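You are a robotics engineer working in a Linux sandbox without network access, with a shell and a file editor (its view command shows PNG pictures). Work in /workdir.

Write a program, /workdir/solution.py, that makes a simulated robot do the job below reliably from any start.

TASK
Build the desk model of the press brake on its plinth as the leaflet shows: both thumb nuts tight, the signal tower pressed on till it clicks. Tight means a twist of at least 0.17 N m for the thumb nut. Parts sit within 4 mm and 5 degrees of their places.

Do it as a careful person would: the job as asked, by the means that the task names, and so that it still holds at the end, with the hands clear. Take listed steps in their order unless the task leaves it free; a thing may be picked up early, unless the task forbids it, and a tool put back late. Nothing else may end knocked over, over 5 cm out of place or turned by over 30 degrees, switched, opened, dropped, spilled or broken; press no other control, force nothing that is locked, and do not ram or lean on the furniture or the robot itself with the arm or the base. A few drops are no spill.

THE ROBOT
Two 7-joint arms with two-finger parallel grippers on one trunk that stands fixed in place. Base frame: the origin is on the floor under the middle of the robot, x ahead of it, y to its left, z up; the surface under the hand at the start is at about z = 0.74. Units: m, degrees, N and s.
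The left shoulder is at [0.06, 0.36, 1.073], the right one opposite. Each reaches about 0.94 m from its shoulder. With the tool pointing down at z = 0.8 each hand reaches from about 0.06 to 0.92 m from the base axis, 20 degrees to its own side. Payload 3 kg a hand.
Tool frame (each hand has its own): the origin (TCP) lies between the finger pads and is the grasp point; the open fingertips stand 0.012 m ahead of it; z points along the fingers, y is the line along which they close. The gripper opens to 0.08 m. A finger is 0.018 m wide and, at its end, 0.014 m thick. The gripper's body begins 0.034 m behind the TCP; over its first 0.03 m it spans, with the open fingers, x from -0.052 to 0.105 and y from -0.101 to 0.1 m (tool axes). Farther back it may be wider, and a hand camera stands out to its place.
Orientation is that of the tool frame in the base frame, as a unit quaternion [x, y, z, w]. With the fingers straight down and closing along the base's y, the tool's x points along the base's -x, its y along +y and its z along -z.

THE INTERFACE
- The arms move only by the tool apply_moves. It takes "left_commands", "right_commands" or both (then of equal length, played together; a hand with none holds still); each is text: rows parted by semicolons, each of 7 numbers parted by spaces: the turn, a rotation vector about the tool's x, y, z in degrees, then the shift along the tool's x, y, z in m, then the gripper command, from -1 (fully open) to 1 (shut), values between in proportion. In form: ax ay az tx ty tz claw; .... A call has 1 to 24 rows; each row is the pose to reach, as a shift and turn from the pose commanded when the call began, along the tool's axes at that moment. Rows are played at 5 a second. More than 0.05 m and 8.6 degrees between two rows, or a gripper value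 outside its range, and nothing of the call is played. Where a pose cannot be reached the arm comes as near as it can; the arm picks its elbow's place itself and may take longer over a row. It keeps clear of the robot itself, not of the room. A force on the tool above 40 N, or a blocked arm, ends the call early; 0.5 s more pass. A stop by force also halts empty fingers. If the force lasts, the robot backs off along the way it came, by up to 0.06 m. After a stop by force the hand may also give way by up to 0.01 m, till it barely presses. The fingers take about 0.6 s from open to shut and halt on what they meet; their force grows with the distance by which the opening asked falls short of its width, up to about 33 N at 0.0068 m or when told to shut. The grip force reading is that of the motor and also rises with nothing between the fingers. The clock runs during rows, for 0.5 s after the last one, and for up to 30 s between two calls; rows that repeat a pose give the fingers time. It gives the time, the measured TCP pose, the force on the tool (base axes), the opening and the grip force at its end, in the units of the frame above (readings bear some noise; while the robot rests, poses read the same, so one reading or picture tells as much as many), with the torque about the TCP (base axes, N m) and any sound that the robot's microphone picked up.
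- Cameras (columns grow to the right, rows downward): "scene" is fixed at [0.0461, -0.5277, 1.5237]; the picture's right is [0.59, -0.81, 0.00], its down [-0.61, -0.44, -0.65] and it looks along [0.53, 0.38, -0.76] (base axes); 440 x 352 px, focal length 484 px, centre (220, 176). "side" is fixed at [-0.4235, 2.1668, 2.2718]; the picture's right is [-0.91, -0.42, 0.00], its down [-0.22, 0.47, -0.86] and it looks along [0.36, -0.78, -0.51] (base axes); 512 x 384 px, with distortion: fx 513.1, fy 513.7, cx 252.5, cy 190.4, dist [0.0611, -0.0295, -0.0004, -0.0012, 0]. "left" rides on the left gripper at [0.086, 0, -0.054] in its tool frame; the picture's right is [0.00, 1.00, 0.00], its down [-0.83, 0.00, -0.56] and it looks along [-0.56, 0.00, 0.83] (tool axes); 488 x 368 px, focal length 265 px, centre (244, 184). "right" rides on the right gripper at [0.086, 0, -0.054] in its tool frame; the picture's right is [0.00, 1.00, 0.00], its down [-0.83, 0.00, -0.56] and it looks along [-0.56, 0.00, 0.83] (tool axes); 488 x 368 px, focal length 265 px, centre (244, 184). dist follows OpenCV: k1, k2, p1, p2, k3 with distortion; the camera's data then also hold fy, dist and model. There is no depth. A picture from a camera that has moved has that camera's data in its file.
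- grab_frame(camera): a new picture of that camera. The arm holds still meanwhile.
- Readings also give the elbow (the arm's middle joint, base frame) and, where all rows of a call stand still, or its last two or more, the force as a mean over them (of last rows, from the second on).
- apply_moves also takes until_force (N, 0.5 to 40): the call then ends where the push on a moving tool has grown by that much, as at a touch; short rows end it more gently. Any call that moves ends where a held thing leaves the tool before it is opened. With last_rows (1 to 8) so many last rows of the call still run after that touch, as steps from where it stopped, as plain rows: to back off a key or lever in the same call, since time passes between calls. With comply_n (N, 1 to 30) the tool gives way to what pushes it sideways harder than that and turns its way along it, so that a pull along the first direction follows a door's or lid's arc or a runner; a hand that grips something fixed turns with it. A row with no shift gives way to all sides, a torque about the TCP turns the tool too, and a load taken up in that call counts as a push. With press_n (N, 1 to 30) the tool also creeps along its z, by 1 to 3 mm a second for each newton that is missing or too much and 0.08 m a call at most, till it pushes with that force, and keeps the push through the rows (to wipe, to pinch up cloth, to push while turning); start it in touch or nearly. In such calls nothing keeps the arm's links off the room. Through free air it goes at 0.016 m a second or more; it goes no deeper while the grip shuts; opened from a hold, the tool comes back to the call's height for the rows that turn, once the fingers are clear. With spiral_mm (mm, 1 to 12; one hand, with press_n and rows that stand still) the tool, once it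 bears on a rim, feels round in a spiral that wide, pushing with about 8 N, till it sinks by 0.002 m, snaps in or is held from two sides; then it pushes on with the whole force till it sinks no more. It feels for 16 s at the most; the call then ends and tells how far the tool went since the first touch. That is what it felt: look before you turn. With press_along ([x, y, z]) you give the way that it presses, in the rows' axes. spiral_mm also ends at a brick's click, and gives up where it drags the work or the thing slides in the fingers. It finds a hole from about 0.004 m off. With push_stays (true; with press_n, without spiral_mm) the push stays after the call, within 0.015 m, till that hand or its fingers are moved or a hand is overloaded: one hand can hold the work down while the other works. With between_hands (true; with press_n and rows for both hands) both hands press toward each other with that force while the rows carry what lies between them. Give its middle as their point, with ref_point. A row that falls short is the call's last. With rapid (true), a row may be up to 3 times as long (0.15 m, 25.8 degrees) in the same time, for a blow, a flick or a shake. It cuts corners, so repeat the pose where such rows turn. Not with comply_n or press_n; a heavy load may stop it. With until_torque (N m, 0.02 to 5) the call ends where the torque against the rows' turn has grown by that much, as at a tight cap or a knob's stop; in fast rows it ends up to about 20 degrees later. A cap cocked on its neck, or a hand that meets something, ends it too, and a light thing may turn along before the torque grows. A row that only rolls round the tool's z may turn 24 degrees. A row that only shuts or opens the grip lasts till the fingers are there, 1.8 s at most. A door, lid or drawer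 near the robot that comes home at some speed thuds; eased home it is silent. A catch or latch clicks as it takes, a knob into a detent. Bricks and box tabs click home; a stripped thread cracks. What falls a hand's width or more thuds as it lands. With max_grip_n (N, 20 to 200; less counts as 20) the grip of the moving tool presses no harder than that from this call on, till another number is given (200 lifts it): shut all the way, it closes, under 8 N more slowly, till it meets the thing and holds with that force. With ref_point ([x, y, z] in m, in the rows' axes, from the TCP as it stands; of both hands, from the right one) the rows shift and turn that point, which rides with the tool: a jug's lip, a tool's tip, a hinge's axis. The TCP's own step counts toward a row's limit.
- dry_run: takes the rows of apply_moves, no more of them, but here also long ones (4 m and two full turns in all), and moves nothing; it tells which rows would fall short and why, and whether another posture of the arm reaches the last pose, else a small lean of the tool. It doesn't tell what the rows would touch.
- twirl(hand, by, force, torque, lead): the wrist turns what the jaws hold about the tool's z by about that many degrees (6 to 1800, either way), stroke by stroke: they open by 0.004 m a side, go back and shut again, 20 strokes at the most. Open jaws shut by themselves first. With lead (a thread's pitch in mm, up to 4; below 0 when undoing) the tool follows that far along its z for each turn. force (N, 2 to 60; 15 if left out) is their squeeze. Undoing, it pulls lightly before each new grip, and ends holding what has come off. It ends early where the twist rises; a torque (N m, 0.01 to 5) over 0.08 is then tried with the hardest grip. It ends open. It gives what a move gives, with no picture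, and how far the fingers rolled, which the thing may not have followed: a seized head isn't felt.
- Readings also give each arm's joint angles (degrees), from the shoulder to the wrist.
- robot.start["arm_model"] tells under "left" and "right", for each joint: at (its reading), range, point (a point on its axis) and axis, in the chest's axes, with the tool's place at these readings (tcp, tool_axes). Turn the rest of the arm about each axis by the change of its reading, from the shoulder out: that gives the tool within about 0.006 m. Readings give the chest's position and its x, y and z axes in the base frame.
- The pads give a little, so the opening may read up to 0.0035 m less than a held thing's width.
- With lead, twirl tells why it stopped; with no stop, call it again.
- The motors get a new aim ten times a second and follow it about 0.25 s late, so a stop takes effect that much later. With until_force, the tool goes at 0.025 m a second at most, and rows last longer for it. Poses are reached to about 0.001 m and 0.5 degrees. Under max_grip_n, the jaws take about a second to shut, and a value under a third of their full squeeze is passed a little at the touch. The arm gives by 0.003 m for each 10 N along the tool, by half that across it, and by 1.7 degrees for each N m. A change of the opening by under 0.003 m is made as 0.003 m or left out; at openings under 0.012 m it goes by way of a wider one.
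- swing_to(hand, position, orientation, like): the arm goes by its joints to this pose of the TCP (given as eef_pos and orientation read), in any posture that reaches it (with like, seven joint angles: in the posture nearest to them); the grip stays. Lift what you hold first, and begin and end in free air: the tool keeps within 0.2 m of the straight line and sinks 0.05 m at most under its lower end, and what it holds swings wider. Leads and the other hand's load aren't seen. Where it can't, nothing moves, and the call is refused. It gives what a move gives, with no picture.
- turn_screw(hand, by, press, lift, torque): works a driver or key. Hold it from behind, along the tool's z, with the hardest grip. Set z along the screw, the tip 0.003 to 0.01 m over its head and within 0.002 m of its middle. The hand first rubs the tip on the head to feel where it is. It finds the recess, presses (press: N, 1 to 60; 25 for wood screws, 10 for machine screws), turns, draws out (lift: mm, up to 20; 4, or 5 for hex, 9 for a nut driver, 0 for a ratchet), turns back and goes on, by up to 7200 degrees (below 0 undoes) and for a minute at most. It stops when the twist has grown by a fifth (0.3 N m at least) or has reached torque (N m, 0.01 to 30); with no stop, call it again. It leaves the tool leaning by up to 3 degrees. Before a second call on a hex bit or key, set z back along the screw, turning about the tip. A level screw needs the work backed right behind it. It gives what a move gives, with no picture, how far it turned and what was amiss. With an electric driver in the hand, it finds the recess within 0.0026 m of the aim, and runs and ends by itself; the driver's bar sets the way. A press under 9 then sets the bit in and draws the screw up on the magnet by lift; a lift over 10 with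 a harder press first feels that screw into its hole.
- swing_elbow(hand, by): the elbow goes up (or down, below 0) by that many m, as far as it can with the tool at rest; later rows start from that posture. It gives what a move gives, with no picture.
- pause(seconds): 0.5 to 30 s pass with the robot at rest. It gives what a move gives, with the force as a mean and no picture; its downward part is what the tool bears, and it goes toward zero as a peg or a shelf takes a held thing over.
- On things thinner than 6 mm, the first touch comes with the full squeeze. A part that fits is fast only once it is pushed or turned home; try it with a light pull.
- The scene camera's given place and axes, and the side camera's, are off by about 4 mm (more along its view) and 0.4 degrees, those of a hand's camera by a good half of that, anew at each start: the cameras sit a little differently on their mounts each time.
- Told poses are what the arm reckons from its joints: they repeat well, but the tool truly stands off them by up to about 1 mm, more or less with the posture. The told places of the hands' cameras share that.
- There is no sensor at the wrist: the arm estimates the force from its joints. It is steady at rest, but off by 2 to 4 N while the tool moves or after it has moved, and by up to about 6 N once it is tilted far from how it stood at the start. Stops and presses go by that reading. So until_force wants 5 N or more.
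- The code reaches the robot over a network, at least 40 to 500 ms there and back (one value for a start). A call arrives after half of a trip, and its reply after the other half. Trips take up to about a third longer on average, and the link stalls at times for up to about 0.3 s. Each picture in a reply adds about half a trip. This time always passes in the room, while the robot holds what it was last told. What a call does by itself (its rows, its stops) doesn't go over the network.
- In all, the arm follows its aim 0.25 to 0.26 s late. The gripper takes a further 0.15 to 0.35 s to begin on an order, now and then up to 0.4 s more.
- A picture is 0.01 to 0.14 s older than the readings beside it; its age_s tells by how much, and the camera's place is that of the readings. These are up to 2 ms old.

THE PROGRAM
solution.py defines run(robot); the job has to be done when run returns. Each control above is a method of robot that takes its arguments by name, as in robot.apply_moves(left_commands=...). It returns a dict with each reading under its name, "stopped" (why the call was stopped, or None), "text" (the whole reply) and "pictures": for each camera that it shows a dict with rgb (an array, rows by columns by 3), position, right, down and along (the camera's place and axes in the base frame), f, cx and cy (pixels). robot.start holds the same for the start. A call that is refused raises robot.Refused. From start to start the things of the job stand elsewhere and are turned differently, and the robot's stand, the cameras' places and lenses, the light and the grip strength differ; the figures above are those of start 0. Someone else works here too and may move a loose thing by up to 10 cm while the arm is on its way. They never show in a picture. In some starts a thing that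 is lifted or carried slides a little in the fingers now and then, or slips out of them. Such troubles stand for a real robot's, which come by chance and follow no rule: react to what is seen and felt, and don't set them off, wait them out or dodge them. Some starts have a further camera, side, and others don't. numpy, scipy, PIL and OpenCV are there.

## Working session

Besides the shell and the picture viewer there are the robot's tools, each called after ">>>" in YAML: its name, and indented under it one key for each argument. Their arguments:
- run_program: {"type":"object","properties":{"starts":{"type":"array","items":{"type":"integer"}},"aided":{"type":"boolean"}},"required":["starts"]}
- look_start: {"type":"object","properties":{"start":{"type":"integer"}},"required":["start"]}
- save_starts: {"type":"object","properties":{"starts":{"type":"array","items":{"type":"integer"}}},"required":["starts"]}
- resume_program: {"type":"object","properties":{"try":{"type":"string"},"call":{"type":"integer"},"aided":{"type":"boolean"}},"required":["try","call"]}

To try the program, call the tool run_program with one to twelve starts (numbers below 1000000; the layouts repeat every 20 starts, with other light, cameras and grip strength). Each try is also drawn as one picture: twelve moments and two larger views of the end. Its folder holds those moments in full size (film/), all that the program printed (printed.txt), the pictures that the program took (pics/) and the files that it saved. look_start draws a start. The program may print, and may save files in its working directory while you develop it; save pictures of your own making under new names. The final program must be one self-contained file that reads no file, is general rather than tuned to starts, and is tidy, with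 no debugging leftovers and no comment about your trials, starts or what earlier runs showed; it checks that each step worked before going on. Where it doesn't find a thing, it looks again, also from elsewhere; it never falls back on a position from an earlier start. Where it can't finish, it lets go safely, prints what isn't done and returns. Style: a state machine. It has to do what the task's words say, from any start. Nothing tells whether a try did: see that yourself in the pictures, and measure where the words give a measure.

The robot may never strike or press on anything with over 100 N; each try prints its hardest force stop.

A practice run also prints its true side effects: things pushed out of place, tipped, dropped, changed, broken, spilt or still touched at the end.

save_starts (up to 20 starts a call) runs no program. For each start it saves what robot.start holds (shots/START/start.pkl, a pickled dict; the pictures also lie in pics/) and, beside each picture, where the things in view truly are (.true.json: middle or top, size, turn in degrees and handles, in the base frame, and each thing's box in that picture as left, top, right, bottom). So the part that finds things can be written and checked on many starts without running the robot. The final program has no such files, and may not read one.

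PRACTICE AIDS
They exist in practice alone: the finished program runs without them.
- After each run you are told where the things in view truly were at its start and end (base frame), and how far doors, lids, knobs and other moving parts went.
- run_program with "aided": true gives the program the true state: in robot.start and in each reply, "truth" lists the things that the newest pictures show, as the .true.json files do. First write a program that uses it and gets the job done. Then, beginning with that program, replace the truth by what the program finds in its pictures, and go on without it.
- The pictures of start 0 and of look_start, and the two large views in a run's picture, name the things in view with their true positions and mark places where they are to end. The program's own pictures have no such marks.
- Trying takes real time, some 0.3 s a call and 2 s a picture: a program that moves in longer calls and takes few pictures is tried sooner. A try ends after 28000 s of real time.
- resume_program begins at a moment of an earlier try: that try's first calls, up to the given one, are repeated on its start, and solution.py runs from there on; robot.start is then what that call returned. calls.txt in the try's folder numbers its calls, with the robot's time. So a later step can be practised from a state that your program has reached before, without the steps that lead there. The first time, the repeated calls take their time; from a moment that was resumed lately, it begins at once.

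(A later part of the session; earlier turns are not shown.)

>>> run_program:
  starts: [183,185,187,188,192,194,195,180,181,189,196,197]
  aided: true

```text
start 183: the program ran to its end; ended at 1353 s after 529 calls; force stops 0; side effects: none; picture: runs/022_start183/film.png
truly, at the start (base frame, m): model plinth middle [0.804, -0.03, 0.749], turned 11.0 degrees; model bed middle [0.743, 0.218, 0.772], turned -91.0 degrees; model die middle [0.605, 0.28, 0.748], turned 48.0 degrees; model back gauge middle [0.686, 0.219, 0.774], turned -91.0 degrees; side frame middle [0.798, -0.225, 0.815], turned -105.0 degrees; side frame middle [0.785, -0.273, 0.815], turned -105.0 degrees; tie bar middle [0.793, 0.217, 0.762], turned -91.0 degrees; model ram middle [0.842, 0.216, 0.775], turned -91.0 degrees; drive housing middle [0.742, -0.149, 0.76], turned -12.0 degrees; drive housing middle [0.61, -0.094, 0.76], turned -1.0 degrees; top cover middle [0.607, -0.332, 0.754], turned 81.0 degrees; fence post middle [0.74, -0.353, 0.796], turned -105.0 degrees; fence post middle [0.802, -0.369, 0.796], turned -105.0 degrees; fence panel middle [0.782, -0.32, 0.781], turned -105.0 degrees; thumb nut middle [0.811, 0.087, 0.747], turned 110.0 degrees; thumb nut middle [0.571, -0.138, 0.747], turned -115.0 degrees
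truly, at the end (base frame, m): model plinth middle [0.678, -0.016, 0.749], turned 9.0 degrees; model bed middle [0.698, -0.046, 0.772], turned 9.0 degrees; model die middle [0.698, -0.046, 0.794], turned 9.0 degrees; model back gauge middle [0.693, -0.01, 0.774], turned 9.0 degrees; side frame middle [0.754, 0.003, 0.815], turned 9.0 degrees; side frame middle [0.632, -0.017, 0.815], turned 9.0 degrees; tie bar middle [0.687, 0.029, 0.859], turned 9.0 degrees; model ram middle [0.698, -0.045, 0.846], turned 9.0 degrees; drive housing middle [0.658, -0.057, 0.857], turned 9.0 degrees; drive housing middle [0.739, -0.044, 0.857], turned 9.0 degrees; top cover middle [0.692, -0.003, 0.892], turned -171.0 degrees; fence post middle [0.74, -0.352, 0.796], turned -105.0 degrees; fence post middle [0.802, -0.368, 0.796], turned -105.0 degrees; fence panel middle [0.782, -0.32, 0.781], turned -105.0 degrees; thumb nut middle [0.917, 0.105, 0.747], turned -92.0 degrees; thumb nut middle [0.631, -0.014, 0.888], turned -159.0 degrees
Not done: thumb nut, fence post, fence post, signal tower, fence panel

start 185: the program ran to its end; ended at 1665 s after 687 calls; force stops 0; side effects: none; picture: runs/022_start185/film.png
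truly, at the start (base frame, m): model plinth middle [0.664, 0.049, 0.749], turned -159.0 degrees; model bed middle [0.675, 0.345, 0.772], turned -121.0 degrees; model die middle [0.474, 0.167, 0.748], turned -100.0 degrees; model back gauge middle [0.627, 0.375, 0.774], turned -121.0 degrees; side frame middle [0.744, -0.14, 0.815], turned -96.0 degrees; side frame middle [0.738, -0.189, 0.815], turned -96.0 degrees; tie bar middle [0.718, 0.319, 0.762], turned -121.0 degrees; model ram middle [0.76, 0.293, 0.775], turned -121.0 degrees; drive housing middle [0.53, 0.235, 0.76], turned -137.0 degrees; drive housing middle [0.49, 0.082, 0.76], turned -134.0 degrees; top cover middle [0.578, -0.143, 0.754], turned -86.0 degrees; fence post middle [0.706, -0.275, 0.796], turned -96.0 degrees; fence post middle [0.769, -0.282, 0.796], turned -96.0 degrees; fence panel middle [0.742, -0.237, 0.781], turned -96.0 degrees; thumb nut middle [0.455, -0.12, 0.747], turned 67.0 degrees; thumb nut middle [0.466, -0.216, 0.747], turned -25.0 degrees
truly, at the end (base frame, m): model plinth middle [0.61, 0.03, 0.749], turned -157.0 degrees; model bed middle [0.583, 0.053, 0.772], turned -157.0 degrees; model die middle [0.583, 0.053, 0.794], turned -157.0 degrees; model back gauge middle [0.597, 0.02, 0.774], turned -157.0 degrees; side frame middle [0.655, 0.041, 0.815], turned -157.0 degrees; side frame middle [0.541, -0.007, 0.815], turned -158.0 degrees; tie bar middle [0.612, -0.017, 0.859], turned -157.0 degrees; model ram middle [0.583, 0.052, 0.846], turned -157.0 degrees; drive housing middle [0.618, 0.073, 0.857], turned -157.0 degrees; drive housing middle [0.543, 0.042, 0.857], turned -157.0 degrees; top cover middle [0.599, 0.014, 0.892], turned -157.0 degrees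; fence post middle [0.707, 0.032, 0.797], turned 51.0 degrees; fence post middle [0.677, 0.102, 0.797], turned 112.0 degrees; fence panel middle [0.692, 0.067, 0.806], turned 23.0 degrees; thumb nut middle [0.542, -0.01, 0.888], turned 40.0 degrees; thumb nut middle [0.656, 0.038, 0.888], turned -41.0 degrees
The model is built.

start 187: the program ran to its end; ended at 1421 s after 626 calls; force stops 0; side effects: none; picture: runs/022_start187/film.png
truly, at the start (base frame, m): model plinth middle [0.661, 0.113, 0.749], turned 170.0 degrees; model bed middle [0.654, 0.314, 0.772], turned -101.0 degrees; model die middle [0.488, -0.024, 0.748], turned -106.0 degrees; model back gauge middle [0.598, 0.325, 0.774], turned -101.0 degrees; side frame middle [0.695, -0.115, 0.815], turned -99.0 degrees; side frame middle [0.687, -0.164, 0.815], turned -99.0 degrees; tie bar middle [0.703, 0.304, 0.762], turned -101.0 degrees; model ram middle [0.751, 0.294, 0.775], turned -101.0 degrees; drive housing middle [0.6, -0.001, 0.76], turned -51.0 degrees; drive housing middle [0.445, 0.227, 0.76], turned -91.0 degrees; top cover middle [0.494, -0.176, 0.754], turned -142.0 degrees; fence post middle [0.651, -0.248, 0.796], turned -99.0 degrees; fence post middle [0.714, -0.258, 0.796], turned -99.0 degrees; fence panel middle [0.689, -0.211, 0.781], turned -99.0 degrees; thumb nut middle [0.426, -0.079, 0.747], turned -129.0 degrees; thumb nut middle [0.509, 0.209, 0.747], turned -18.0 degrees
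truly, at the end (base frame, m): model plinth middle [0.588, 0.096, 0.749], turned 172.0 degrees; model bed middle [0.576, 0.13, 0.772], turned 172.0 degrees; model die middle [0.577, 0.13, 0.794], turned 172.0 degrees; model back gauge middle [0.572, 0.094, 0.774], turned 172.0 degrees; side frame middle [0.633, 0.082, 0.815], turned 172.0 degrees; side frame middle [0.51, 0.099, 0.815], turned 172.0 degrees; tie bar middle [0.566, 0.054, 0.859], turned 172.0 degrees; model ram middle [0.577, 0.129, 0.846], turned 172.0 degrees; drive housing middle [0.618, 0.129, 0.857], turned 172.0 degrees; drive housing middle [0.537, 0.14, 0.857], turned 172.0 degrees; top cover middle [0.572, 0.087, 0.892], turned -8.0 degrees; fence post middle [0.683, 0.123, 0.797], turned 68.0 degrees; fence post middle [0.672, 0.048, 0.797], turned -96.0 degrees; fence panel middle [0.678, 0.086, 0.806], turned -8.0 degrees; thumb nut middle [0.632, 0.079, 0.888], turned -165.0 degrees; thumb nut middle [0.51, 0.096, 0.888], turned 29.0 degrees
The model is built.

start 188: the program ran to its end; ended at 1141 s after 514 calls; force stops 0; side effects: none; picture: runs/022_start188/film.png
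truly, at the start (base frame, m): model plinth middle [0.708, 0.023, 0.749], turned -88.0 degrees; model bed middle [0.722, 0.263, 0.772], turned -103.0 degrees; model die middle [0.531, 0.209, 0.748], turned -118.0 degrees; model back gauge middle [0.667, 0.276, 0.774], turned -103.0 degrees; side frame middle [0.775, -0.196, 0.815], turned -103.0 degrees; side frame middle [0.764, -0.245, 0.815], turned -103.0 degrees; tie bar middle [0.771, 0.252, 0.762], turned -103.0 degrees; model ram middle [0.819, 0.241, 0.775], turned -103.0 degrees; drive housing middle [0.823, -0.033, 0.76], turned -179.0 degrees; drive housing middle [0.505, -0.112, 0.76], turned 116.0 degrees; top cover middle [0.632, -0.368, 0.754], turned 101.0 degrees; fence post middle [0.722, -0.325, 0.796], turned -103.0 degrees; fence post middle [0.784, -0.34, 0.796], turned -103.0 degrees; fence panel middle [0.762, -0.292, 0.781], turned -103.0 degrees; thumb nut middle [0.587, -0.165, 0.747], turned -45.0 degrees; thumb nut middle [0.594, 0.187, 0.747], turned 80.0 degrees
truly, at the end (base frame, m): model plinth middle [0.681, -0.012, 0.749], turned -87.0 degrees; model bed middle [0.65, -0.03, 0.772], turned 93.0 degrees; model die middle [0.65, -0.029, 0.794], turned 94.0 degrees; model back gauge middle [0.686, -0.027, 0.774], turned -87.0 degrees; side frame middle [0.693, -0.089, 0.815], turned -87.0 degrees; side frame middle [0.685, 0.035, 0.815], turned -87.0 degrees; tie bar middle [0.725, -0.026, 0.859], turned 94.0 degrees; model ram middle [0.651, -0.03, 0.846], turned 94.0 degrees; drive housing middle [0.642, 0.011, 0.857], turned -86.0 degrees; drive housing middle [0.647, -0.071, 0.857], turned -86.0 degrees; top cover middle [0.692, -0.026, 0.892], turned 93.0 degrees;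 fence post middle [0.712, 0.08, 0.797], turned -162.0 degrees; fence post middle [0.636, 0.076, 0.797], turned -11.0 degrees; fence panel middle [0.674, 0.079, 0.806], turned -86.0 degrees; thumb nut middle [0.696, -0.089, 0.888], turned -95.0 degrees; thumb nut middle [0.688, 0.035, 0.888], turned 59.0 degrees
The model is built.

start 192: the program ran to its end; ended at 1435 s after 605 calls; force stops 0; side effects: none; picture: runs/022_start192/film.png
truly, at the start (base frame, m): model plinth middle [0.707, -0.079, 0.749], turned 175.0 degrees; model bed middle [0.645, 0.173, 0.772], turned -64.0 degrees; model die middle [0.495, 0.165, 0.748], turned 74.0 degrees; model back gauge middle [0.594, 0.148, 0.774], turned -64.0 degrees; side frame middle [0.706, -0.252, 0.815], turned -85.0 degrees; side frame middle [0.71, -0.302, 0.815], turned -85.0 degrees; tie bar middle [0.69, 0.195, 0.762], turned -64.0 degrees; model ram middle [0.734, 0.216, 0.775], turned -64.0 degrees; drive housing middle [0.432, -0.061, 0.76], turned -114.0 degrees; drive housing middle [0.561, -0.266, 0.76], turned -149.0 degrees; top cover middle [0.521, -0.403, 0.754], turned -39.0 degrees; fence post middle [0.695, -0.392, 0.796], turned -85.0 degrees; fence post middle [0.759, -0.387, 0.796], turned -85.0 degrees; fence panel middle [0.723, -0.348, 0.781], turned -85.0 degrees; thumb nut middle [0.432, -0.172, 0.747], turned 31.0 degrees; thumb nut middle [0.51, -0.008, 0.747], turned 28.0 degrees
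truly, at the end (base frame, m): model plinth middle [0.692, -0.086, 0.749], turned 177.0 degrees; model bed middle [0.677, -0.053, 0.772], turned -3.0 degrees; model die middle [0.677, -0.053, 0.794], turned -3.0 degrees; model back gauge middle [0.676, -0.089, 0.774], turned 177.0 degrees; side frame middle [0.738, -0.095, 0.815], turned 177.0 degrees; side frame middle [0.614, -0.089, 0.815], turned 177.0 degrees; tie bar middle [0.674, -0.129, 0.859], turned -2.0 degrees; model ram middle [0.678, -0.054, 0.846], turned -2.0 degrees; drive housing middle [0.637, -0.046, 0.857], turned 178.0 degrees; drive housing middle [0.719, -0.05, 0.857], turned 178.0 degrees; top cover middle [0.676, -0.096, 0.892], turned -2.0 degrees; fence post middle [0.78, -0.126, 0.797], turned -78.0 degrees; fence post middle [0.784, -0.05, 0.797], turned 87.0 degrees; fence panel middle [0.783, -0.089, 0.806], turned -3.0 degrees; thumb nut middle [0.737, -0.098, 0.888], turned 6.0 degrees; thumb nut middle [0.614, -0.092, 0.888], turned -64.0 degrees
The model is built.

start 194: the program ran to its end; ended at 1347 s after 567 calls; force stops 0; side effects: none; picture: runs/022_start194/film.png
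truly, at the start (base frame, m): model plinth middle [0.747, 0.01, 0.749], turned -90.0 degrees; model bed middle [0.622, 0.283, 0.772], turned -116.0 degrees; model die middle [0.617, -0.014, 0.748], turned -89.0 degrees; model back gauge middle [0.571, 0.308, 0.774], turned -116.0 degrees; side frame middle [0.789, -0.195, 0.815], turned -90.0 degrees; side frame middle [0.789, -0.245, 0.815], turned -90.0 degrees; tie bar middle [0.667, 0.261, 0.762], turned -116.0 degrees; model ram middle [0.711, 0.24, 0.775], turned -116.0 degrees; drive housing middle [0.861, -0.08, 0.76], turned 153.0 degrees; drive housing middle [0.566, -0.023, 0.76], turned 160.0 degrees; top cover middle [0.579, -0.327, 0.754], turned -97.0 degrees; fence post middle [0.767, -0.333, 0.796], turned -90.0 degrees; fence post middle [0.831, -0.333, 0.796], turned -90.0 degrees; fence panel middle [0.799, -0.291, 0.781], turned -90.0 degrees; thumb nut middle [0.681, -0.212, 0.747], turned 119.0 degrees; thumb nut middle [0.581, -0.153, 0.747], turned -3.0 degrees
truly, at the end (base frame, m): model plinth middle [0.691, -0.035, 0.749], turned -89.0 degrees; model bed middle [0.659, -0.052, 0.772], turned 91.0 degrees; model die middle [0.659, -0.052, 0.794], turned 91.0 degrees; model back gauge middle [0.695, -0.051, 0.774], turned -89.0 degrees; side frame middle [0.699, -0.113, 0.815], turned -90.0 degrees; side frame middle [0.697, 0.011, 0.815], turned -89.0 degrees; tie bar middle [0.735, -0.051, 0.859], turned 91.0 degrees; model ram middle [0.66, -0.052, 0.846], turned 91.0 degrees; drive housing middle [0.653, -0.011, 0.857], turned -89.0 degrees; drive housing middle [0.655, -0.092, 0.857], turned -89.0 degrees; top cover middle [0.702, -0.051, 0.892], turned -89.0 degrees; fence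 post middle [0.725, 0.055, 0.797], turned 16.0 degrees; fence post middle [0.65, 0.054, 0.797], turned -134.0 degrees; fence panel middle [0.688, 0.054, 0.806], turned -89.0 degrees; thumb nut middle [0.702, -0.113, 0.888], turned 24.0 degrees; thumb nut middle [0.7, 0.011, 0.888], turned -23.0 degrees
The model is built.

start 195: the program ran to its end; ended at 1255 s after 535 calls; force stops 0; side effects: none; picture: runs/022_start195/film.png
truly, at the start (base frame, m): model plinth middle [0.617, -0.003, 0.749], turned -55.0 degrees; model bed middle [0.703, 0.29, 0.772], turned -90.0 degrees; model die middle [0.784, 0.075, 0.748], turned -80.0 degrees; model back gauge middle [0.646, 0.29, 0.774], turned -90.0 degrees; side frame middle [0.68, -0.219, 0.815], turned -94.0 degrees; side frame middle [0.677, -0.269, 0.815], turned -94.0 degrees; tie bar middle [0.753, 0.29, 0.762], turned -90.0 degrees; model ram middle [0.802, 0.289, 0.775], turned -90.0 degrees; drive housing middle [0.565, 0.237, 0.76], turned 135.0 degrees; drive housing middle [0.423, -0.103, 0.76], turned 110.0 degrees; top cover middle [0.5, -0.222, 0.754], turned 145.0 degrees; fence post middle [0.648, -0.356, 0.796], turned -94.0 degrees; fence post middle [0.712, -0.36, 0.796], turned -94.0 degrees; fence panel middle [0.683, -0.316, 0.781], turned -94.0 degrees; thumb nut middle [0.476, -0.111, 0.747], turned 85.0 degrees; thumb nut middle [0.808, -0.092, 0.747], turned -37.0 degrees
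truly, at the end (base frame, m): model plinth middle [0.617, -0.003, 0.749], turned -55.0 degrees; model bed middle [0.6, -0.034, 0.772], turned 125.0 degrees; model die middle [0.6, -0.034, 0.794], turned -55.0 degrees; model back gauge middle [0.629, -0.014, 0.774], turned -55.0 degrees; side frame middle [0.667, -0.063, 0.815], turned -56.0 degrees; side frame middle [0.596, 0.039, 0.815], turned -55.0 degrees; tie bar middle [0.662, 0.009, 0.859], turned 125.0 degrees; model ram middle [0.6, -0.034, 0.846], turned 125.0 degrees; drive housing middle [0.619, -0.071, 0.857], turned -55.0 degrees; drive housing middle [0.572, -0.004, 0.857], turned -55.0 degrees; top cover middle [0.635, -0.01, 0.892], turned 125.0 degrees; fence post middle [0.595, 0.092, 0.797], turned -142.0 degrees; fence post middle [0.533, 0.048, 0.797], turned -145.0 degrees; fence panel middle [0.564, 0.07, 0.806], turned -55.0 degrees; thumb nut middle [0.67, -0.061, 0.888], turned 46.0 degrees; thumb nut middle [0.599, 0.04, 0.888], turned 3.0 degrees
The model is built.

start 180: the program ran to its end; ended at 1415 s after 610 calls; force stops 0; side effects: none; picture: runs/022_start180/film.png
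truly, at the start (base frame, m): model plinth middle [0.579, -0.025, 0.749], turned -84.0 degrees; model bed middle [0.63, 0.24, 0.772], turned -112.0 degrees; model die middle [0.756, -0.069, 0.748], turned 115.0 degrees; model back gauge middle [0.577, 0.261, 0.774], turned -112.0 degrees; side frame middle [0.627, -0.225, 0.815], turned -87.0 degrees; side frame middle [0.629, -0.275, 0.815], turned -87.0 degrees; tie bar middle [0.676, 0.221, 0.762], turned -112.0 degrees; model ram middle [0.722, 0.203, 0.775], turned -112.0 degrees; drive housing middle [0.441, -0.096, 0.76], turned -165.0 degrees; drive housing middle [0.463, 0.027, 0.76], turned -114.0 degrees; top cover middle [0.48, -0.341, 0.754], turned 159.0 degrees; fence post middle [0.611, -0.364, 0.796], turned -87.0 degrees; fence post middle [0.675, -0.361, 0.796], turned -87.0 degrees; fence panel middle [0.641, -0.321, 0.781], turned -87.0 degrees; thumb nut middle [0.475, -0.26, 0.747], turned -46.0 degrees; thumb nut middle [0.748, -0.377, 0.747], turned 77.0 degrees
truly, at the end (base frame, m): model plinth middle [0.579, -0.025, 0.749], turned -84.0 degrees; model bed middle [0.549, -0.044, 0.772], turned 96.0 degrees; model die middle [0.549, -0.043, 0.794], turned -84.0 degrees; model back gauge middle [0.585, -0.04, 0.774], turned -84.0 degrees; side frame middle [0.581, 0.022, 0.815], turned -84.0 degrees; side frame middle [0.595, -0.102, 0.815], turned -85.0 degrees; tie bar middle [0.625, -0.037, 0.859], turned 96.0 degrees; model ram middle [0.55, -0.044, 0.846], turned 96.0 degrees; drive housing middle [0.54, -0.004, 0.857], turned -84.0 degrees; drive housing middle [0.548, -0.086, 0.857], turned -84.0 degrees; top cover middle [0.591, -0.04, 0.892], turned 97.0 degrees; fence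 post middle [0.53, 0.06, 0.797], turned -143.0 degrees; fence post middle [0.606, 0.068, 0.797], turned 21.0 degrees; fence panel middle [0.568, 0.065, 0.806], turned -83.0 degrees; thumb nut middle [0.584, 0.022, 0.888], turned -59.0 degrees; thumb nut middle [0.598, -0.101, 0.888], turned -64.0 degrees
The model is built.

start 181: the program ran to its end; ended at 1097 s after 479 calls; force stops 0; side effects: none; picture: runs/022_start181/film.png
truly, at the start (base frame, m): model plinth middle [0.573, -0.08, 0.749], turned 134.0 degrees; model bed middle [0.571, 0.188, 0.772], turned -110.0 degrees; model die middle [0.37, -0.058, 0.748], turned 76.0 degrees; model back gauge middle [0.518, 0.208, 0.774], turned -110.0 degrees; side frame middle [0.556, -0.297, 0.815], turned -84.0 degrees; side frame middle [0.561, -0.347, 0.815], turned -84.0 degrees; tie bar middle [0.618, 0.17, 0.762], turned -110.0 degrees; model ram middle [0.664, 0.153, 0.775], turned -110.0 degrees; drive housing middle [0.419, 0.183, 0.76], turned 69.0 degrees; drive housing middle [0.344, 0.168, 0.76], turned 69.0 degrees; top cover middle [0.405, -0.426, 0.754], turned -131.0 degrees; fence post middle [0.548, -0.437, 0.796], turned -84.0 degrees; fence post middle [0.612, -0.43, 0.796], turned -84.0 degrees; fence panel middle [0.575, -0.392, 0.781], turned -84.0 degrees; thumb nut middle [0.695, -0.27, 0.747], turned -131.0 degrees; thumb nut middle [0.428, 0.012, 0.747], turned 91.0 degrees
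truly, at the end (base frame, m): model plinth middle [0.573, -0.08, 0.749], turned 134.0 degrees; model bed middle [0.585, -0.046, 0.772], turned 134.0 degrees; model die middle [0.585, -0.046, 0.794], turned -46.0 degrees; model back gauge middle [0.559, -0.07, 0.774], turned 134.0 degrees; side frame middle [0.599, -0.117, 0.815], turned 134.0 degrees; side frame middle [0.513, -0.029, 0.815], turned 133.0 degrees; tie bar middle [0.53, -0.098, 0.859], turned 134.0 degrees; model ram middle [0.584, -0.047, 0.846], turned 134.0 degrees; drive housing middle [0.616, -0.072, 0.857], turned 134.0 degrees; drive housing middle [0.559, -0.013, 0.857], turned 134.0 degrees; top cover middle [0.554, -0.076, 0.892], turned -46.0 degrees; fence post middle [0.609, -0.17, 0.797], turned -121.0 degrees; fence post middle [0.664, -0.117, 0.797], turned 44.0 degrees; fence panel middle [0.636, -0.143, 0.806], turned -46.0 degrees; thumb nut middle [0.597, -0.119, 0.888], turned -164.0 degrees; thumb nut middle [0.511, -0.031, 0.888], turned 97.0 degrees
The model is built.

start 189: the program ran to its end; ended at 1542 s after 679 calls; force stops 0; side effects: none; picture: runs/022_start189/film.png
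truly, at the start (base frame, m): model plinth middle [0.682, 0.009, 0.749], turned 97.0 degrees; model bed middle [0.686, 0.3, 0.772], turned -83.0 degrees; model die middle [0.522, 0.079, 0.748], turned -159.0 degrees; model back gauge middle [0.63, 0.294, 0.774], turned -83.0 degrees; side frame middle [0.761, -0.187, 0.815], turned -89.0 degrees; side frame middle [0.761, -0.237, 0.815], turned -89.0 degrees; tie bar middle [0.736, 0.306, 0.762], turned -83.0 degrees; model ram middle [0.785, 0.312, 0.775], turned -83.0 degrees; drive housing middle [0.538, -0.14, 0.76], turned -154.0 degrees; drive housing middle [0.5, -0.004, 0.76], turned -116.0 degrees; top cover middle [0.578, -0.351, 0.754], turned 151.0 degrees; fence post middle [0.74, -0.326, 0.796], turned -89.0 degrees; fence post middle [0.804, -0.325, 0.796], turned -89.0 degrees; fence panel middle [0.771, -0.283, 0.781], turned -89.0 degrees; thumb nut middle [0.532, 0.159, 0.747], turned -166.0 degrees; thumb nut middle [0.788, -0.043, 0.747], turned 89.0 degrees
truly, at the end (base frame, m): model plinth middle [0.682, 0.009, 0.749], turned 97.0 degrees; model bed middle [0.712, 0.029, 0.772], turned -83.0 degrees; model die middle [0.712, 0.029, 0.794], turned 97.0 degrees; model back gauge middle [0.677, 0.025, 0.774], turned 97.0 degrees; side frame middle [0.681, -0.038, 0.815], turned 97.0 degrees; side frame middle [0.666, 0.085, 0.815], turned 97.0 degrees; tie bar middle [0.637, 0.019, 0.859], turned -83.0 degrees; model ram middle [0.712, 0.028, 0.846], turned -83.0 degrees; drive housing middle [0.723, -0.012, 0.857], turned 97.0 degrees; drive housing middle [0.713, 0.069, 0.857], turned 97.0 degrees; top cover middle [0.67, 0.024, 0.892], turned 98.0 degrees; fence post middle [0.657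, -0.085, 0.797], turned -159.0 degrees; fence post middle [0.733, -0.075, 0.797], turned -2.0 degrees; fence panel middle [0.695, -0.08, 0.806], turned -83.0 degrees; thumb nut middle [0.663, 0.085, 0.888], turned 174.0 degrees; thumb nut middle [0.678, -0.038, 0.888], turned 75.0 degrees
The model is built.

start 196: the program ran to its end; ended at 1017 s after 468 calls; force stops 0; side effects: none; picture: runs/022_start196/film.png
truly, at the start (base frame, m): model plinth middle [0.684, -0.029, 0.749], turned 141.0 degrees; model bed middle [0.542, 0.215, 0.772], turned -96.0 degrees; model die middle [0.461, -0.112, 0.748], turned -143.0 degrees; model back gauge middle [0.485, 0.221, 0.774], turned -96.0 degrees; side frame middle [0.684, -0.227, 0.815], turned -91.0 degrees; side frame middle [0.683, -0.277, 0.815], turned -91.0 degrees; tie bar middle [0.591, 0.21, 0.762], turned -96.0 degrees; model ram middle [0.641, 0.205, 0.775], turned -96.0 degrees; drive housing middle [0.437, 0.081, 0.76], turned 119.0 degrees; drive housing middle [0.517, 0.048, 0.76], turned 27.0 degrees; top cover middle [0.523, -0.263, 0.754], turned -119.0 degrees; fence post middle [0.657, -0.365, 0.796], turned -91.0 degrees; fence post middle [0.721, -0.366, 0.796], turned -91.0 degrees; fence panel middle [0.69, -0.324, 0.781], turned -91.0 degrees; thumb nut middle [0.437, -0.027, 0.747], turned 177.0 degrees; thumb nut middle [0.454, 0.029, 0.747], turned -37.0 degrees
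truly, at the end (base frame, m): model plinth middle [0.684, -0.029, 0.749], turned 141.0 degrees; model bed middle [0.692, 0.006, 0.772], turned -39.0 degrees; model die middle [0.693, 0.006, 0.794], turned 141.0 degrees; model back gauge middle [0.67, -0.021, 0.774], turned 141.0 degrees; side frame middle [0.716, -0.062, 0.815], turned 141.0 degrees; side frame middle [0.619, 0.015, 0.815], turned 141.0 degrees; tie bar middle [0.644, -0.052, 0.859], turned 141.0 degrees; model ram middle [0.692, 0.006, 0.846], turned -39.0 degrees; drive housing middle [0.727, -0.015, 0.857], turned 141.0 degrees; drive housing middle [0.663, 0.036, 0.857], turned 141.0 degrees; top cover middle [0.665, -0.026, 0.892], turned -39.0 degrees; fence post middle [0.732, -0.113, 0.797], turned -114.0 degrees; fence post middle [0.779, -0.054, 0.797], turned 51.0 degrees; fence panel middle [0.755, -0.083, 0.806], turned -39.0 degrees; thumb nut middle [0.714, -0.065, 0.888], turned 146.0 degrees; thumb nut middle [0.617, 0.012, 0.888], turned -57.0 degrees
The model is built.

start 197: the program ran to its end; ended at 1278 s after 539 calls; force stops 0; side effects: none; picture: runs/022_start197/film.png
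truly, at the start (base frame, m): model plinth middle [0.678, 0.089, 0.749], turned 87.0 degrees; model bed middle [0.684, 0.323, 0.772], turned -91.0 degrees; model die middle [0.527, 0.388, 0.748], turned -1.0 degrees; model back gauge middle [0.627, 0.324, 0.774], turned -91.0 degrees; side frame middle [0.762, -0.164, 0.815], turned -81.0 degrees; side frame middle [0.77, -0.213, 0.815], turned -81.0 degrees; tie bar middle [0.734, 0.322, 0.762], turned -91.0 degrees; model ram middle [0.783, 0.321, 0.775], turned -91.0 degrees; drive housing middle [0.795, 0.071, 0.76], turned -136.0 degrees; drive housing middle [0.803, -0.071, 0.76], turned 113.0 degrees; top cover middle [0.545, -0.227, 0.754], turned -126.0 degrees; fence post middle [0.762, -0.304, 0.796], turned -81.0 degrees; fence post middle [0.825, -0.294, 0.796], turned -81.0 degrees; fence panel middle [0.787, -0.258, 0.781], turned -81.0 degrees; thumb nut middle [0.53, -0.09, 0.747], turned 56.0 degrees; thumb nut middle [0.542, 0.029, 0.747], turned 102.0 degrees
truly, at the end (base frame, m): model plinth middle [0.662, 0.082, 0.749], turned 87.0 degrees; model bed middle [0.695, 0.096, 0.772], turned 87.0 degrees; model die middle [0.695, 0.096, 0.794], turned -93.0 degrees; model back gauge middle [0.66, 0.098, 0.774], turned 87.0 degrees; side frame middle [0.653, 0.037, 0.815], turned 86.0 degrees; side frame middle [0.659, 0.16, 0.815], turned 86.0 degrees; tie bar middle [0.619, 0.101, 0.859], turned 87.0 degrees; model ram middle [0.694, 0.096, 0.846], turned 87.0 degrees; drive housing middle [0.702, 0.136, 0.857], turned 87.0 degrees; drive housing middle [0.698, 0.055, 0.857], turned 87.0 degrees; top cover middle [0.653, 0.099, 0.892], turned -93.0 degrees; fence post middle [0.621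, -0.006, 0.797], turned -18.0 degrees; fence post middle [0.697, -0.01, 0.797], turned 11.0 degrees; fence panel middle [0.659, -0.008, 0.806], turned 87.0 degrees; thumb nut middle [0.656, 0.16, 0.888], turned 22.0 degrees; thumb nut middle [0.65, 0.037, 0.888], turned 77.0 degrees
The model is built.
```

```bash
cd /workdir && cp -r src /tmp/src022 && python tools/st.py 022; tail -n 3 runs/022_start180/printed.txt; ls runs/022_start180 | grep -v ck_
```

```text
022_start180 SURVEY, gauge:l, bed:l, SET_ASIDE-housing:l, die:r, frame:r, frame:r, ram:l, bar:l, housing:r, housing:l G C !slip S S, HO-housing:r/1 G C HO ok, cover:r, nut:r, nut:r, post:r/8, post:r/8 G C !slip S S, HO-post:r/16 G C HO ok, tower:l, panel:r/8 FINISH 
022_start181 SURVEY, gauge:l, bed:r, die:r, frame:r, frame:r, ram:l, bar:l, housing:l, housing:l, cover:r, nut:r, nut:l, post:r/8, post:r, tower:l, panel:r/16 FINISH 
022_start183 SURVEY, gauge:l/27, bed:l/16, SET_ASIDE-housing:r, TOW-bed:r G TOW RELEASE INSPECT, TOW-bed:r G TOW RELEASE INSPECT, SET_ASIDE-housing:r/16, SET_ASIDE-nut:l/8, die:l, frame:r, frame:r, ram:l/8, bar:l, housing:l, housing:r, cover:r, nut:l, nut:l G C AIM INSERT START_THREAD TIGHTEN !thud RELEASE INSPECT S S FINISH 
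022_start185 SURVEY, gauge:l, bed:l, TOW-bed:r G TOW RELEASE INSPECT, SET_ASIDE-housing:l, die:r G C !slip S S, DRAG-die:l DRAG S S, HO-die:l/1 G C HO C HO ok, frame:r, frame:r, ram:l, bar:l G C !slip S, bar:l/27, housing:l, housing:l, cover:r G !slip S, cover:r, nut:r, nut:l, post:r/8 G C !slip S S, HO-post:r G C HO ok, post:r, tower:l, panel:r FINISH 
022_start187 SURVEY, gauge:l S S S, gauge:l, bed:l, SET_ASIDE-tower:r, TOW-bed:l G TOW RELEASE INSPECT, SET_ASIDE-housing:r/8, SET_ASIDE-nut:l, die:r, frame:r, frame:r, ram:l, bar:l, housing:r, housing:l, cover:r, nut:l, nut:r, post:r/8 G C AIM INSERT AIM INSERT AIM INSERT AIM INSERT AIM INSERT AIM INSERT AIM INSERT AIM INSERT RELEASE INSPECT, post:r, tower:l, panel:r FINISH 
022_start188 SURVEY, gauge:l, bed:l, TOW-bed:l G TOW RELEASE INSPECT, SET_ASIDE-housing:r/16, die:l, frame:r, frame:r, ram:l, bar:l, housing:r, housing:r G C AIM INSERT AIM INSERT RELEASE INSPECT, cover:r, nut:l, nut:r, post:r/27, post:r/8, tower:l/27, panel:r/8 FINISH 
022_start189 SURVEY, gauge:l, bed:l, SET_ASIDE-nut:r/8, die:l, frame:r, frame:r, ram:l, bar:l, housing:l, housing:l/8, cover:r, nut:r, nut:l, post:r/8, post:r G C AIM INSERT AIM INSERT AIM INSERT AIM INSERT AIM INSERT AIM INSERT AIM INSERT AIM INSERT RELEASE INSPECT, post:r/8 G S, post:r/27 S, post:r/27 S, post:r/27 G S, post:r/28, tower:l/16, panel:r/8 G C !slip S S, HO-panel:r/8 G C HO C HO ok FINISH 
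022_start192 SURVEY, gauge:r G C !slip S S, HO-gauge:l G C HO ok, bed:l, TOW-bed:l G TOW RELEASE INSPECT, die:r, frame:r, frame:r, ram:l, bar:l, housing:r, housing:r G C AIM INSERT AIM INSERT RELEASE INSPECT, cover:r, nut:r, nut:l G C !slip S, HO-nut:r G C HO C AIM INSERT START_THREAD TIGHTEN RELEASE INSPECT, post:r/8, post:r, tower:r G C AIM INSERT AIM INSERT AIM INSERT AIM INSERT AIM INSERT AIM INSERT PRESS !snap INSPECT, panel:r FINISH 
022_start194 SURVEY, gauge:l S S S, gauge:l, bed:l, SET_ASIDE-die:r/11, TOW-bed:l G TOW RELEASE INSPECT, SET_ASIDE-housing:r/40, SET_ASIDE-tower:l/40, die:l, frame:r, frame:r, ram:l, bar:l, housing:l, housing:r/8, cover:r, nut:l, nut:r, post:r/8, post:r/8, tower:r G C AIM INSERT AIM INSERT PRESS !snap INSPECT, panel:r/8 FINISH 
022_start195 SURVEY, gauge:l, bed:l, SET_ASIDE-nut:r/8, die:l/8, frame:r, frame:r, ram:l, bar:l, housing:r, housing:l, cover:r, nut:l, nut:l G C !slip S S, nut:l, post:r/16, post:r, tower:l, panel:r/8 FINISH 
022_start196 SURVEY, gauge:l, bed:l, die:l, frame:r, frame:r, ram:l, bar:l, housing:l, housing:r/8, cover:r, nut:r, nut:l, post:r/8, post:r, tower:l, panel:r FINISH 
022_start197 SURVEY, gauge:l, bed:l, TOW-bed:l G TOW RELEASE INSPECT, SET_ASIDE-housing:r/11, SET_ASIDE-nut:r, die:l, frame:r, frame:r, ram:l, bar:l, housing:l, housing:l, cover:r, nut:l, nut:l, post:r/16, post:r, tower:l/8, panel:r/8 FINISH 
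The model is built.
calls.txt
film
film.png
log.txt
pics
printed.txt
solution.py
views.pkl
```

View /workdir/runs/022_start183/film.png

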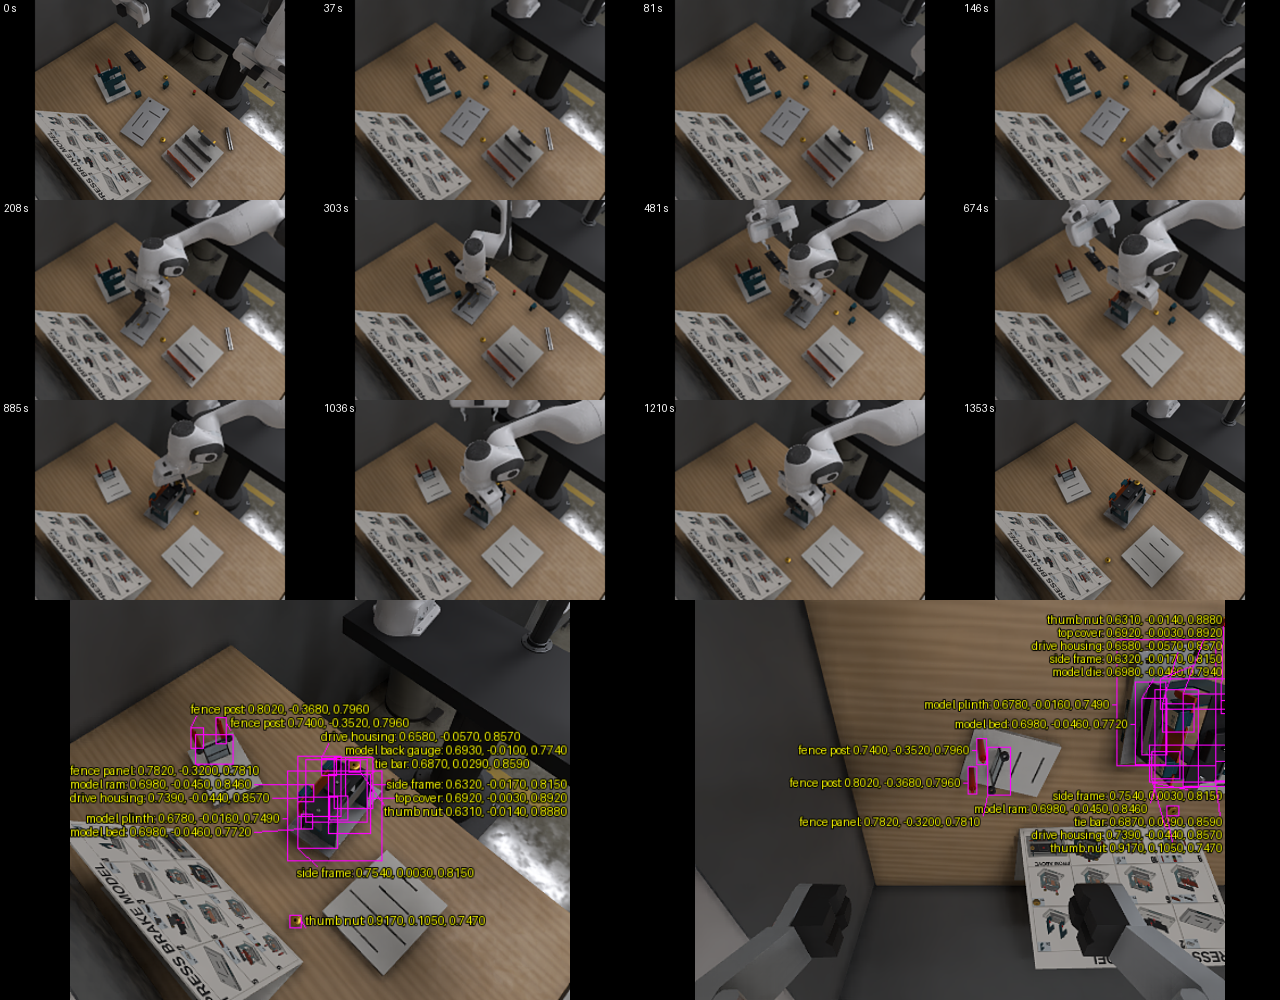

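```bash
cd /workdir && n=$(grep -n "^APPROACH FIT thumb" runs/022_start183/log.txt | tail -1 | cut -d: -f1); sed -n "$n,+75p" runs/022_start183/log.txt | cut -c1-190
```

```text
APPROACH FIT thumb nut left cost 4.3 pitch 0 grip [ 0.  0. 15.] w 24 up [0. 0. 1.] @397 t=1005 cpu=94
   #398 1013s l  [612.3 100.7 799.1] F [-0.2 -0.7 -2. ] Mz 0.06 o 39.9 g 0
        err [ 0.22  0.4  -0.36] q [ 16  35   9 113 -10  33 -43] elb [0.29 0.28 1.28] 
   #399 1014s l  [612.4 100.6 799.3] F [-0.7 -0.8 -1.4] Mz 0.07 o 39.9 g 0
        err [ 0.32  0.3  -0.16] q [ 16  35   9 113 -10  33 -43] elb [0.29 0.28 1.28] 
   #400 view 89 left
     align thumb nut 1 [-0.09  0.51  0.    0.    0.    0.  ] e 0.63 c 0.92 truth-est [-0.74 -1.08  0.25] yaw 0 tilt 0
GRASP thumb nut @400 t=1014 cpu=94
   #401 1018s l {'until_force': 10} [612.8  99.7 755.4] F [0.1 0.1 0.4] Mz 0.18 o 39.9 g 0
        err [ 0.23 -0.43  0.94] q [ 17  41   8 111 -11  29 -42] elb [0.31 0.27 1.26] 
   #402 1019s l  [612.5  99.8 754.1] F [ 1.5 -0.3  1. ] Mz 0.2 o 23.1 g 24
        err [-0.13 -0.22 -0.6 ] q [ 17  41   8 111 -11  29 -42] elb [0.31 0.27 1.26] 
   #403 1022s l  [612.7 100.3 799.5] F [ 1.1 -0.4 -3. ] Mz -0.17 o 23.1 g 24
        err [ 0.11  0.34 -0.05] q [ 16  35  10 113 -10  33 -43] elb [0.29 0.28 1.28] 
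CARRY thumb nut @403 t=1022 cpu=94
   #404 1027s l  [753.7   5.2 927.8] F [-0.7 -0.6 -0.5] Mz 0.09 o 23.1 g 24
        err [0.02 0.5  0.69] q [26 54  2 58 -2 69 21] elb [0.33 0.23 1.2 ] 
   #405 1031s r  [ 591.2 -158.2 1112.6] F [ 0.2 -2.3  0.4] Mz 0.2 o 79.8 g 0
        err [-0.06 -0.43 -0.26] q [ 12  -9   8 132  26  33 -45] elb [ 0.09 -0.34  1.4 ] 
AIM thumb nut @405 t=1031 cpu=95
   #406 view 90 left
   #407 view 91 right
     align plinth 12 [-0.03  0.43  0.    0.    0.   -0.16] e 0.59 c 0.90 truth-est [0.4  1.03 0.  ] yaw 0 tilt 0
     align plinth 12 [-0.33  0.48 -0.12  0.    0.    0.13] e 0.71 c 0.83 truth-est [0.73 0.56 0.12] yaw 0 tilt 0
     align plinth 12 [ 0.32 -0.69  0.77  0.    0.   -0.01] e 0.54 c 0.95 truth-est [ 0.41  1.25 -0.65] yaw 0 tilt 0
     align top cover 1 [-0.19  1.    0.   -0.02  0.   -0.  ] e 0.69 c 0.99 truth-est [-0.55  1.09 -1.15] yaw 0 tilt 0
     align side frame 1 [ 0.07 -0.05 -0.   -0.04 -0.    0.  ] e 0.72 c 0.71 truth-est [ 0.27 -0.26 -1.15] yaw 0 tilt 0
     align side frame 1 [ 0.03  0.    0.    0.01 -0.    0.  ] e 0.69 c 0.72 truth-est [ 0.45  0.2  -1.15] yaw 0 tilt 0
     align thumb nut 1 [ 0.41 -0.17  0.06 -0.02 -0.04 -0.  ] e 0.59 c 0.87 truth-est [-0.8   0.24  0.49] yaw 0 tilt 0
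     align thumb nut 1 [ 2.97 -0.04 -2.05  0.01 -0.52 -0.  ] e 0.66 c 0.90 truth-est [-3.28  0.12  2.63] yaw 0 tilt 0
     align thumb nut 1 [ 0.    0.01 -0.01  0.01  0.02 -0.  ] e 0.65 c 0.90 truth-est [-3.29  0.11  2.63] yaw 0 tilt 0
INSERT thumb nut @407 t=1031 cpu=97
   #408 1036s l  [750.9   5.9 913.1] F [-0.7 -0.2 -0.7] Mz 0.11 o 23.1 g 24
        err [0.21 0.34 0.27] q [26 54  2 59 -2 68 22] elb [0.33 0.23 1.19] 
   #409 1037s l  [750.7   5.9 908.9] F [ 0.5  1.  -0.8] Mz 0.16 o 23.1 g 24
        err [0.01 0.34 0.07] q [26 54  2 59 -2 67 22] elb [0.33 0.22 1.19] 
   #410 1040s l {'until_force': 7} [751.4   5.3 901.7] F [ 0.9 -1.7 -0.6] Mz -0.03 o 23.1 g 23 stopped in row 9 (left hand): the force on the tool changed by as much as was asked; the comman
        err [ 0.71 -0.26  5.37] q [26 55  2 59 -2 67 21] elb [0.33 0.22 1.19] NOT ARRIVED
START_THREAD thumb nut @410 t=1040 cpu=97
   #411 1044s r  [ 600.3 -390.6 1240.7] F [-0.2  0.3  0.5] Mz -0.04 o 79.8 g 0
        err [ 0.3  -0.3   0.06] q [-4 -3  0 98  0 86 -3] elb [ 0.12 -0.36  1.39] 
   #412 1046s l  [751.6   4.2 901.9] F [-0.1 -0.4 -0.4] Mz -0.07 o 23.1 g 24
        err [-0.83  0.58  0.2 ] q [32 55 -8 59  8 66 84] elb [0.33 0.21 1.19] 
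   #413 1052s l  [753.4   6.9 901.6] F [ 0.9 -0.4  1. ] Mz -0.07 o 23.1 g 24
        err [-0.39 -0.02  0.67] q [ 17  56  18  58 -16  68 -73] elb [0.35 0.25 1.18] 
   #414 1055s l  [754.2   4.9 901.8] F [0.4 0.  2.9] Mz -0.12 o 23.1 g 24
        err [-0.77 -0.17  1.25] q [  11   58   28   59  -26   68 -144] elb [0.35 0.26 1.18] 
TIGHTEN thumb nut @414 t=1055 cpu=97
   #415 1057s l  [755.2   5.  900.3] F [-0.1  0.  -0.6] Mz -0.11 o 31.1 g 0 heard: thud
        err [ 0.42 -0.03 -0.56] q [  11   58   28   58  -26   68 -145] elb [0.35 0.26 1.18] 
   #416 1058s l {'until_force': 10} [753.2   4.8 896.3] F [-0.2 -0.2 -1.1] Mz -0.02 o 31.1 g 0
        err [-0.   -0.44  0.19] q [  11   59   28   58  -26   69 -145] elb [0.35 0.26 1.17] 
   #417 1059s l  [753.2   4.9 896. ] F [-0.1  0.2 -1.4] Mz 0.01 o 31.1 g 0
        err [-0.   -0.23 -0.16] q [  11   59   28   58  -26   69 -145] elb [0.35 0.26 1.17] 
   #418 1062s l  [753.7   5.7 897.1] F [-0.2 -0.7 -1. ] Mz -0.09 o 31.1 g 0
        err [ 0.5   0.46 -0.01] q [32 56 -8 58  8 67 82] elb [0.33 0.21 1.18] 
   #419 1064s l  [753.    5.8 896.7] F [ 0.1 -0.9 -0.9] Mz -0.03 o 22.1 g 0
        err [-0.33  0.44 -0.41] q [32 56 -8 58  8 66 82] elb [0.33 0.21 1.18] 
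   #420 1067s l  [753.3   5.4 895.5] F [ 0.5 -0.6 -0.7] Mz -0.08 o 22.1 g 0
        err [ 0.1   0.16 -0.61] q [  10   60   32   58  -29   69 -171] elb [0.36 0.27 1.17] 
   #421 1069s l  [753.2   5.3 895.4] F [ 0.5 -0.8 -1.9] Mz -0.05 o 31.1 g 0
        err [-0.03  0.02 -0.56] q [  10   60   32   58  -29   69 -171] elb [0.36 0.27 1.17] 
   #422 1072s l  [753.1   5.4 897.1] F [-0.8 -0.4 -1.1] Mz 0.02 o 31.1 g 0
        err [-0.1   0.16 -0.01] q [32 55 -9 59  8 66 81] elb [0.33 0.21 1.19] 
   #423 1074s l  [752.8   5.1 897.2] F [-0.4 -1.1 -0.1] Mz -0.02 o 22.1 g 0
        err [-0.38 -0.18  0.09] q [32 55 -9 59  8 66 81] elb [0.33 0.21 1.19] 
   #424 1077s l  [753.    5.6 895.6] F [ 0.2 -0.7 -0.5] Mz -0.11 o 22.1 g 0
        err [-0.2   0.36 -0.51] q [  10   60   32   58  -29   69 -171] elb [0.36 0.27 1.17] 
   #425 1079s l  [752.8   5.4 895.6] F [ 0.1 -1.   0.1] Mz -0.15 o 31.1 g 0
        err [-0.35  0.07 -0.39] q [  10   60   32   58  -29   69 -171] elb [0.36 0.26 1.17] 
   #426 1082s l  [752.9   4.7 897.9] F [-0.4  0.3 -1. ] Mz 0.04 o 31.1 g 0
        err [-0.3  -0.54  0.79] q [32 55 -9 59  8 66 81] elb [0.32 0.21 1.19] 
   #427 1084s l  [752.9   5.  897.4] F [ 0.4 -0.5 -1.1] Mz 0.09 o 22.1 g 0
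        err [-0.23 -0.11  0.09] q [32 55 -9 59  8 66 81] elb [0.33 0.21 1.19] 
   #428 1087s l  [752.9   4.8 895.6] F [-0.4 -0.6 -0.9] Mz -0.08 o 22.1 g 0
        err [-0.3  -0.44 -0.51] q [  10   60   32   58  -29   69 -171] elb [0.36 0.27 1.17] 
```

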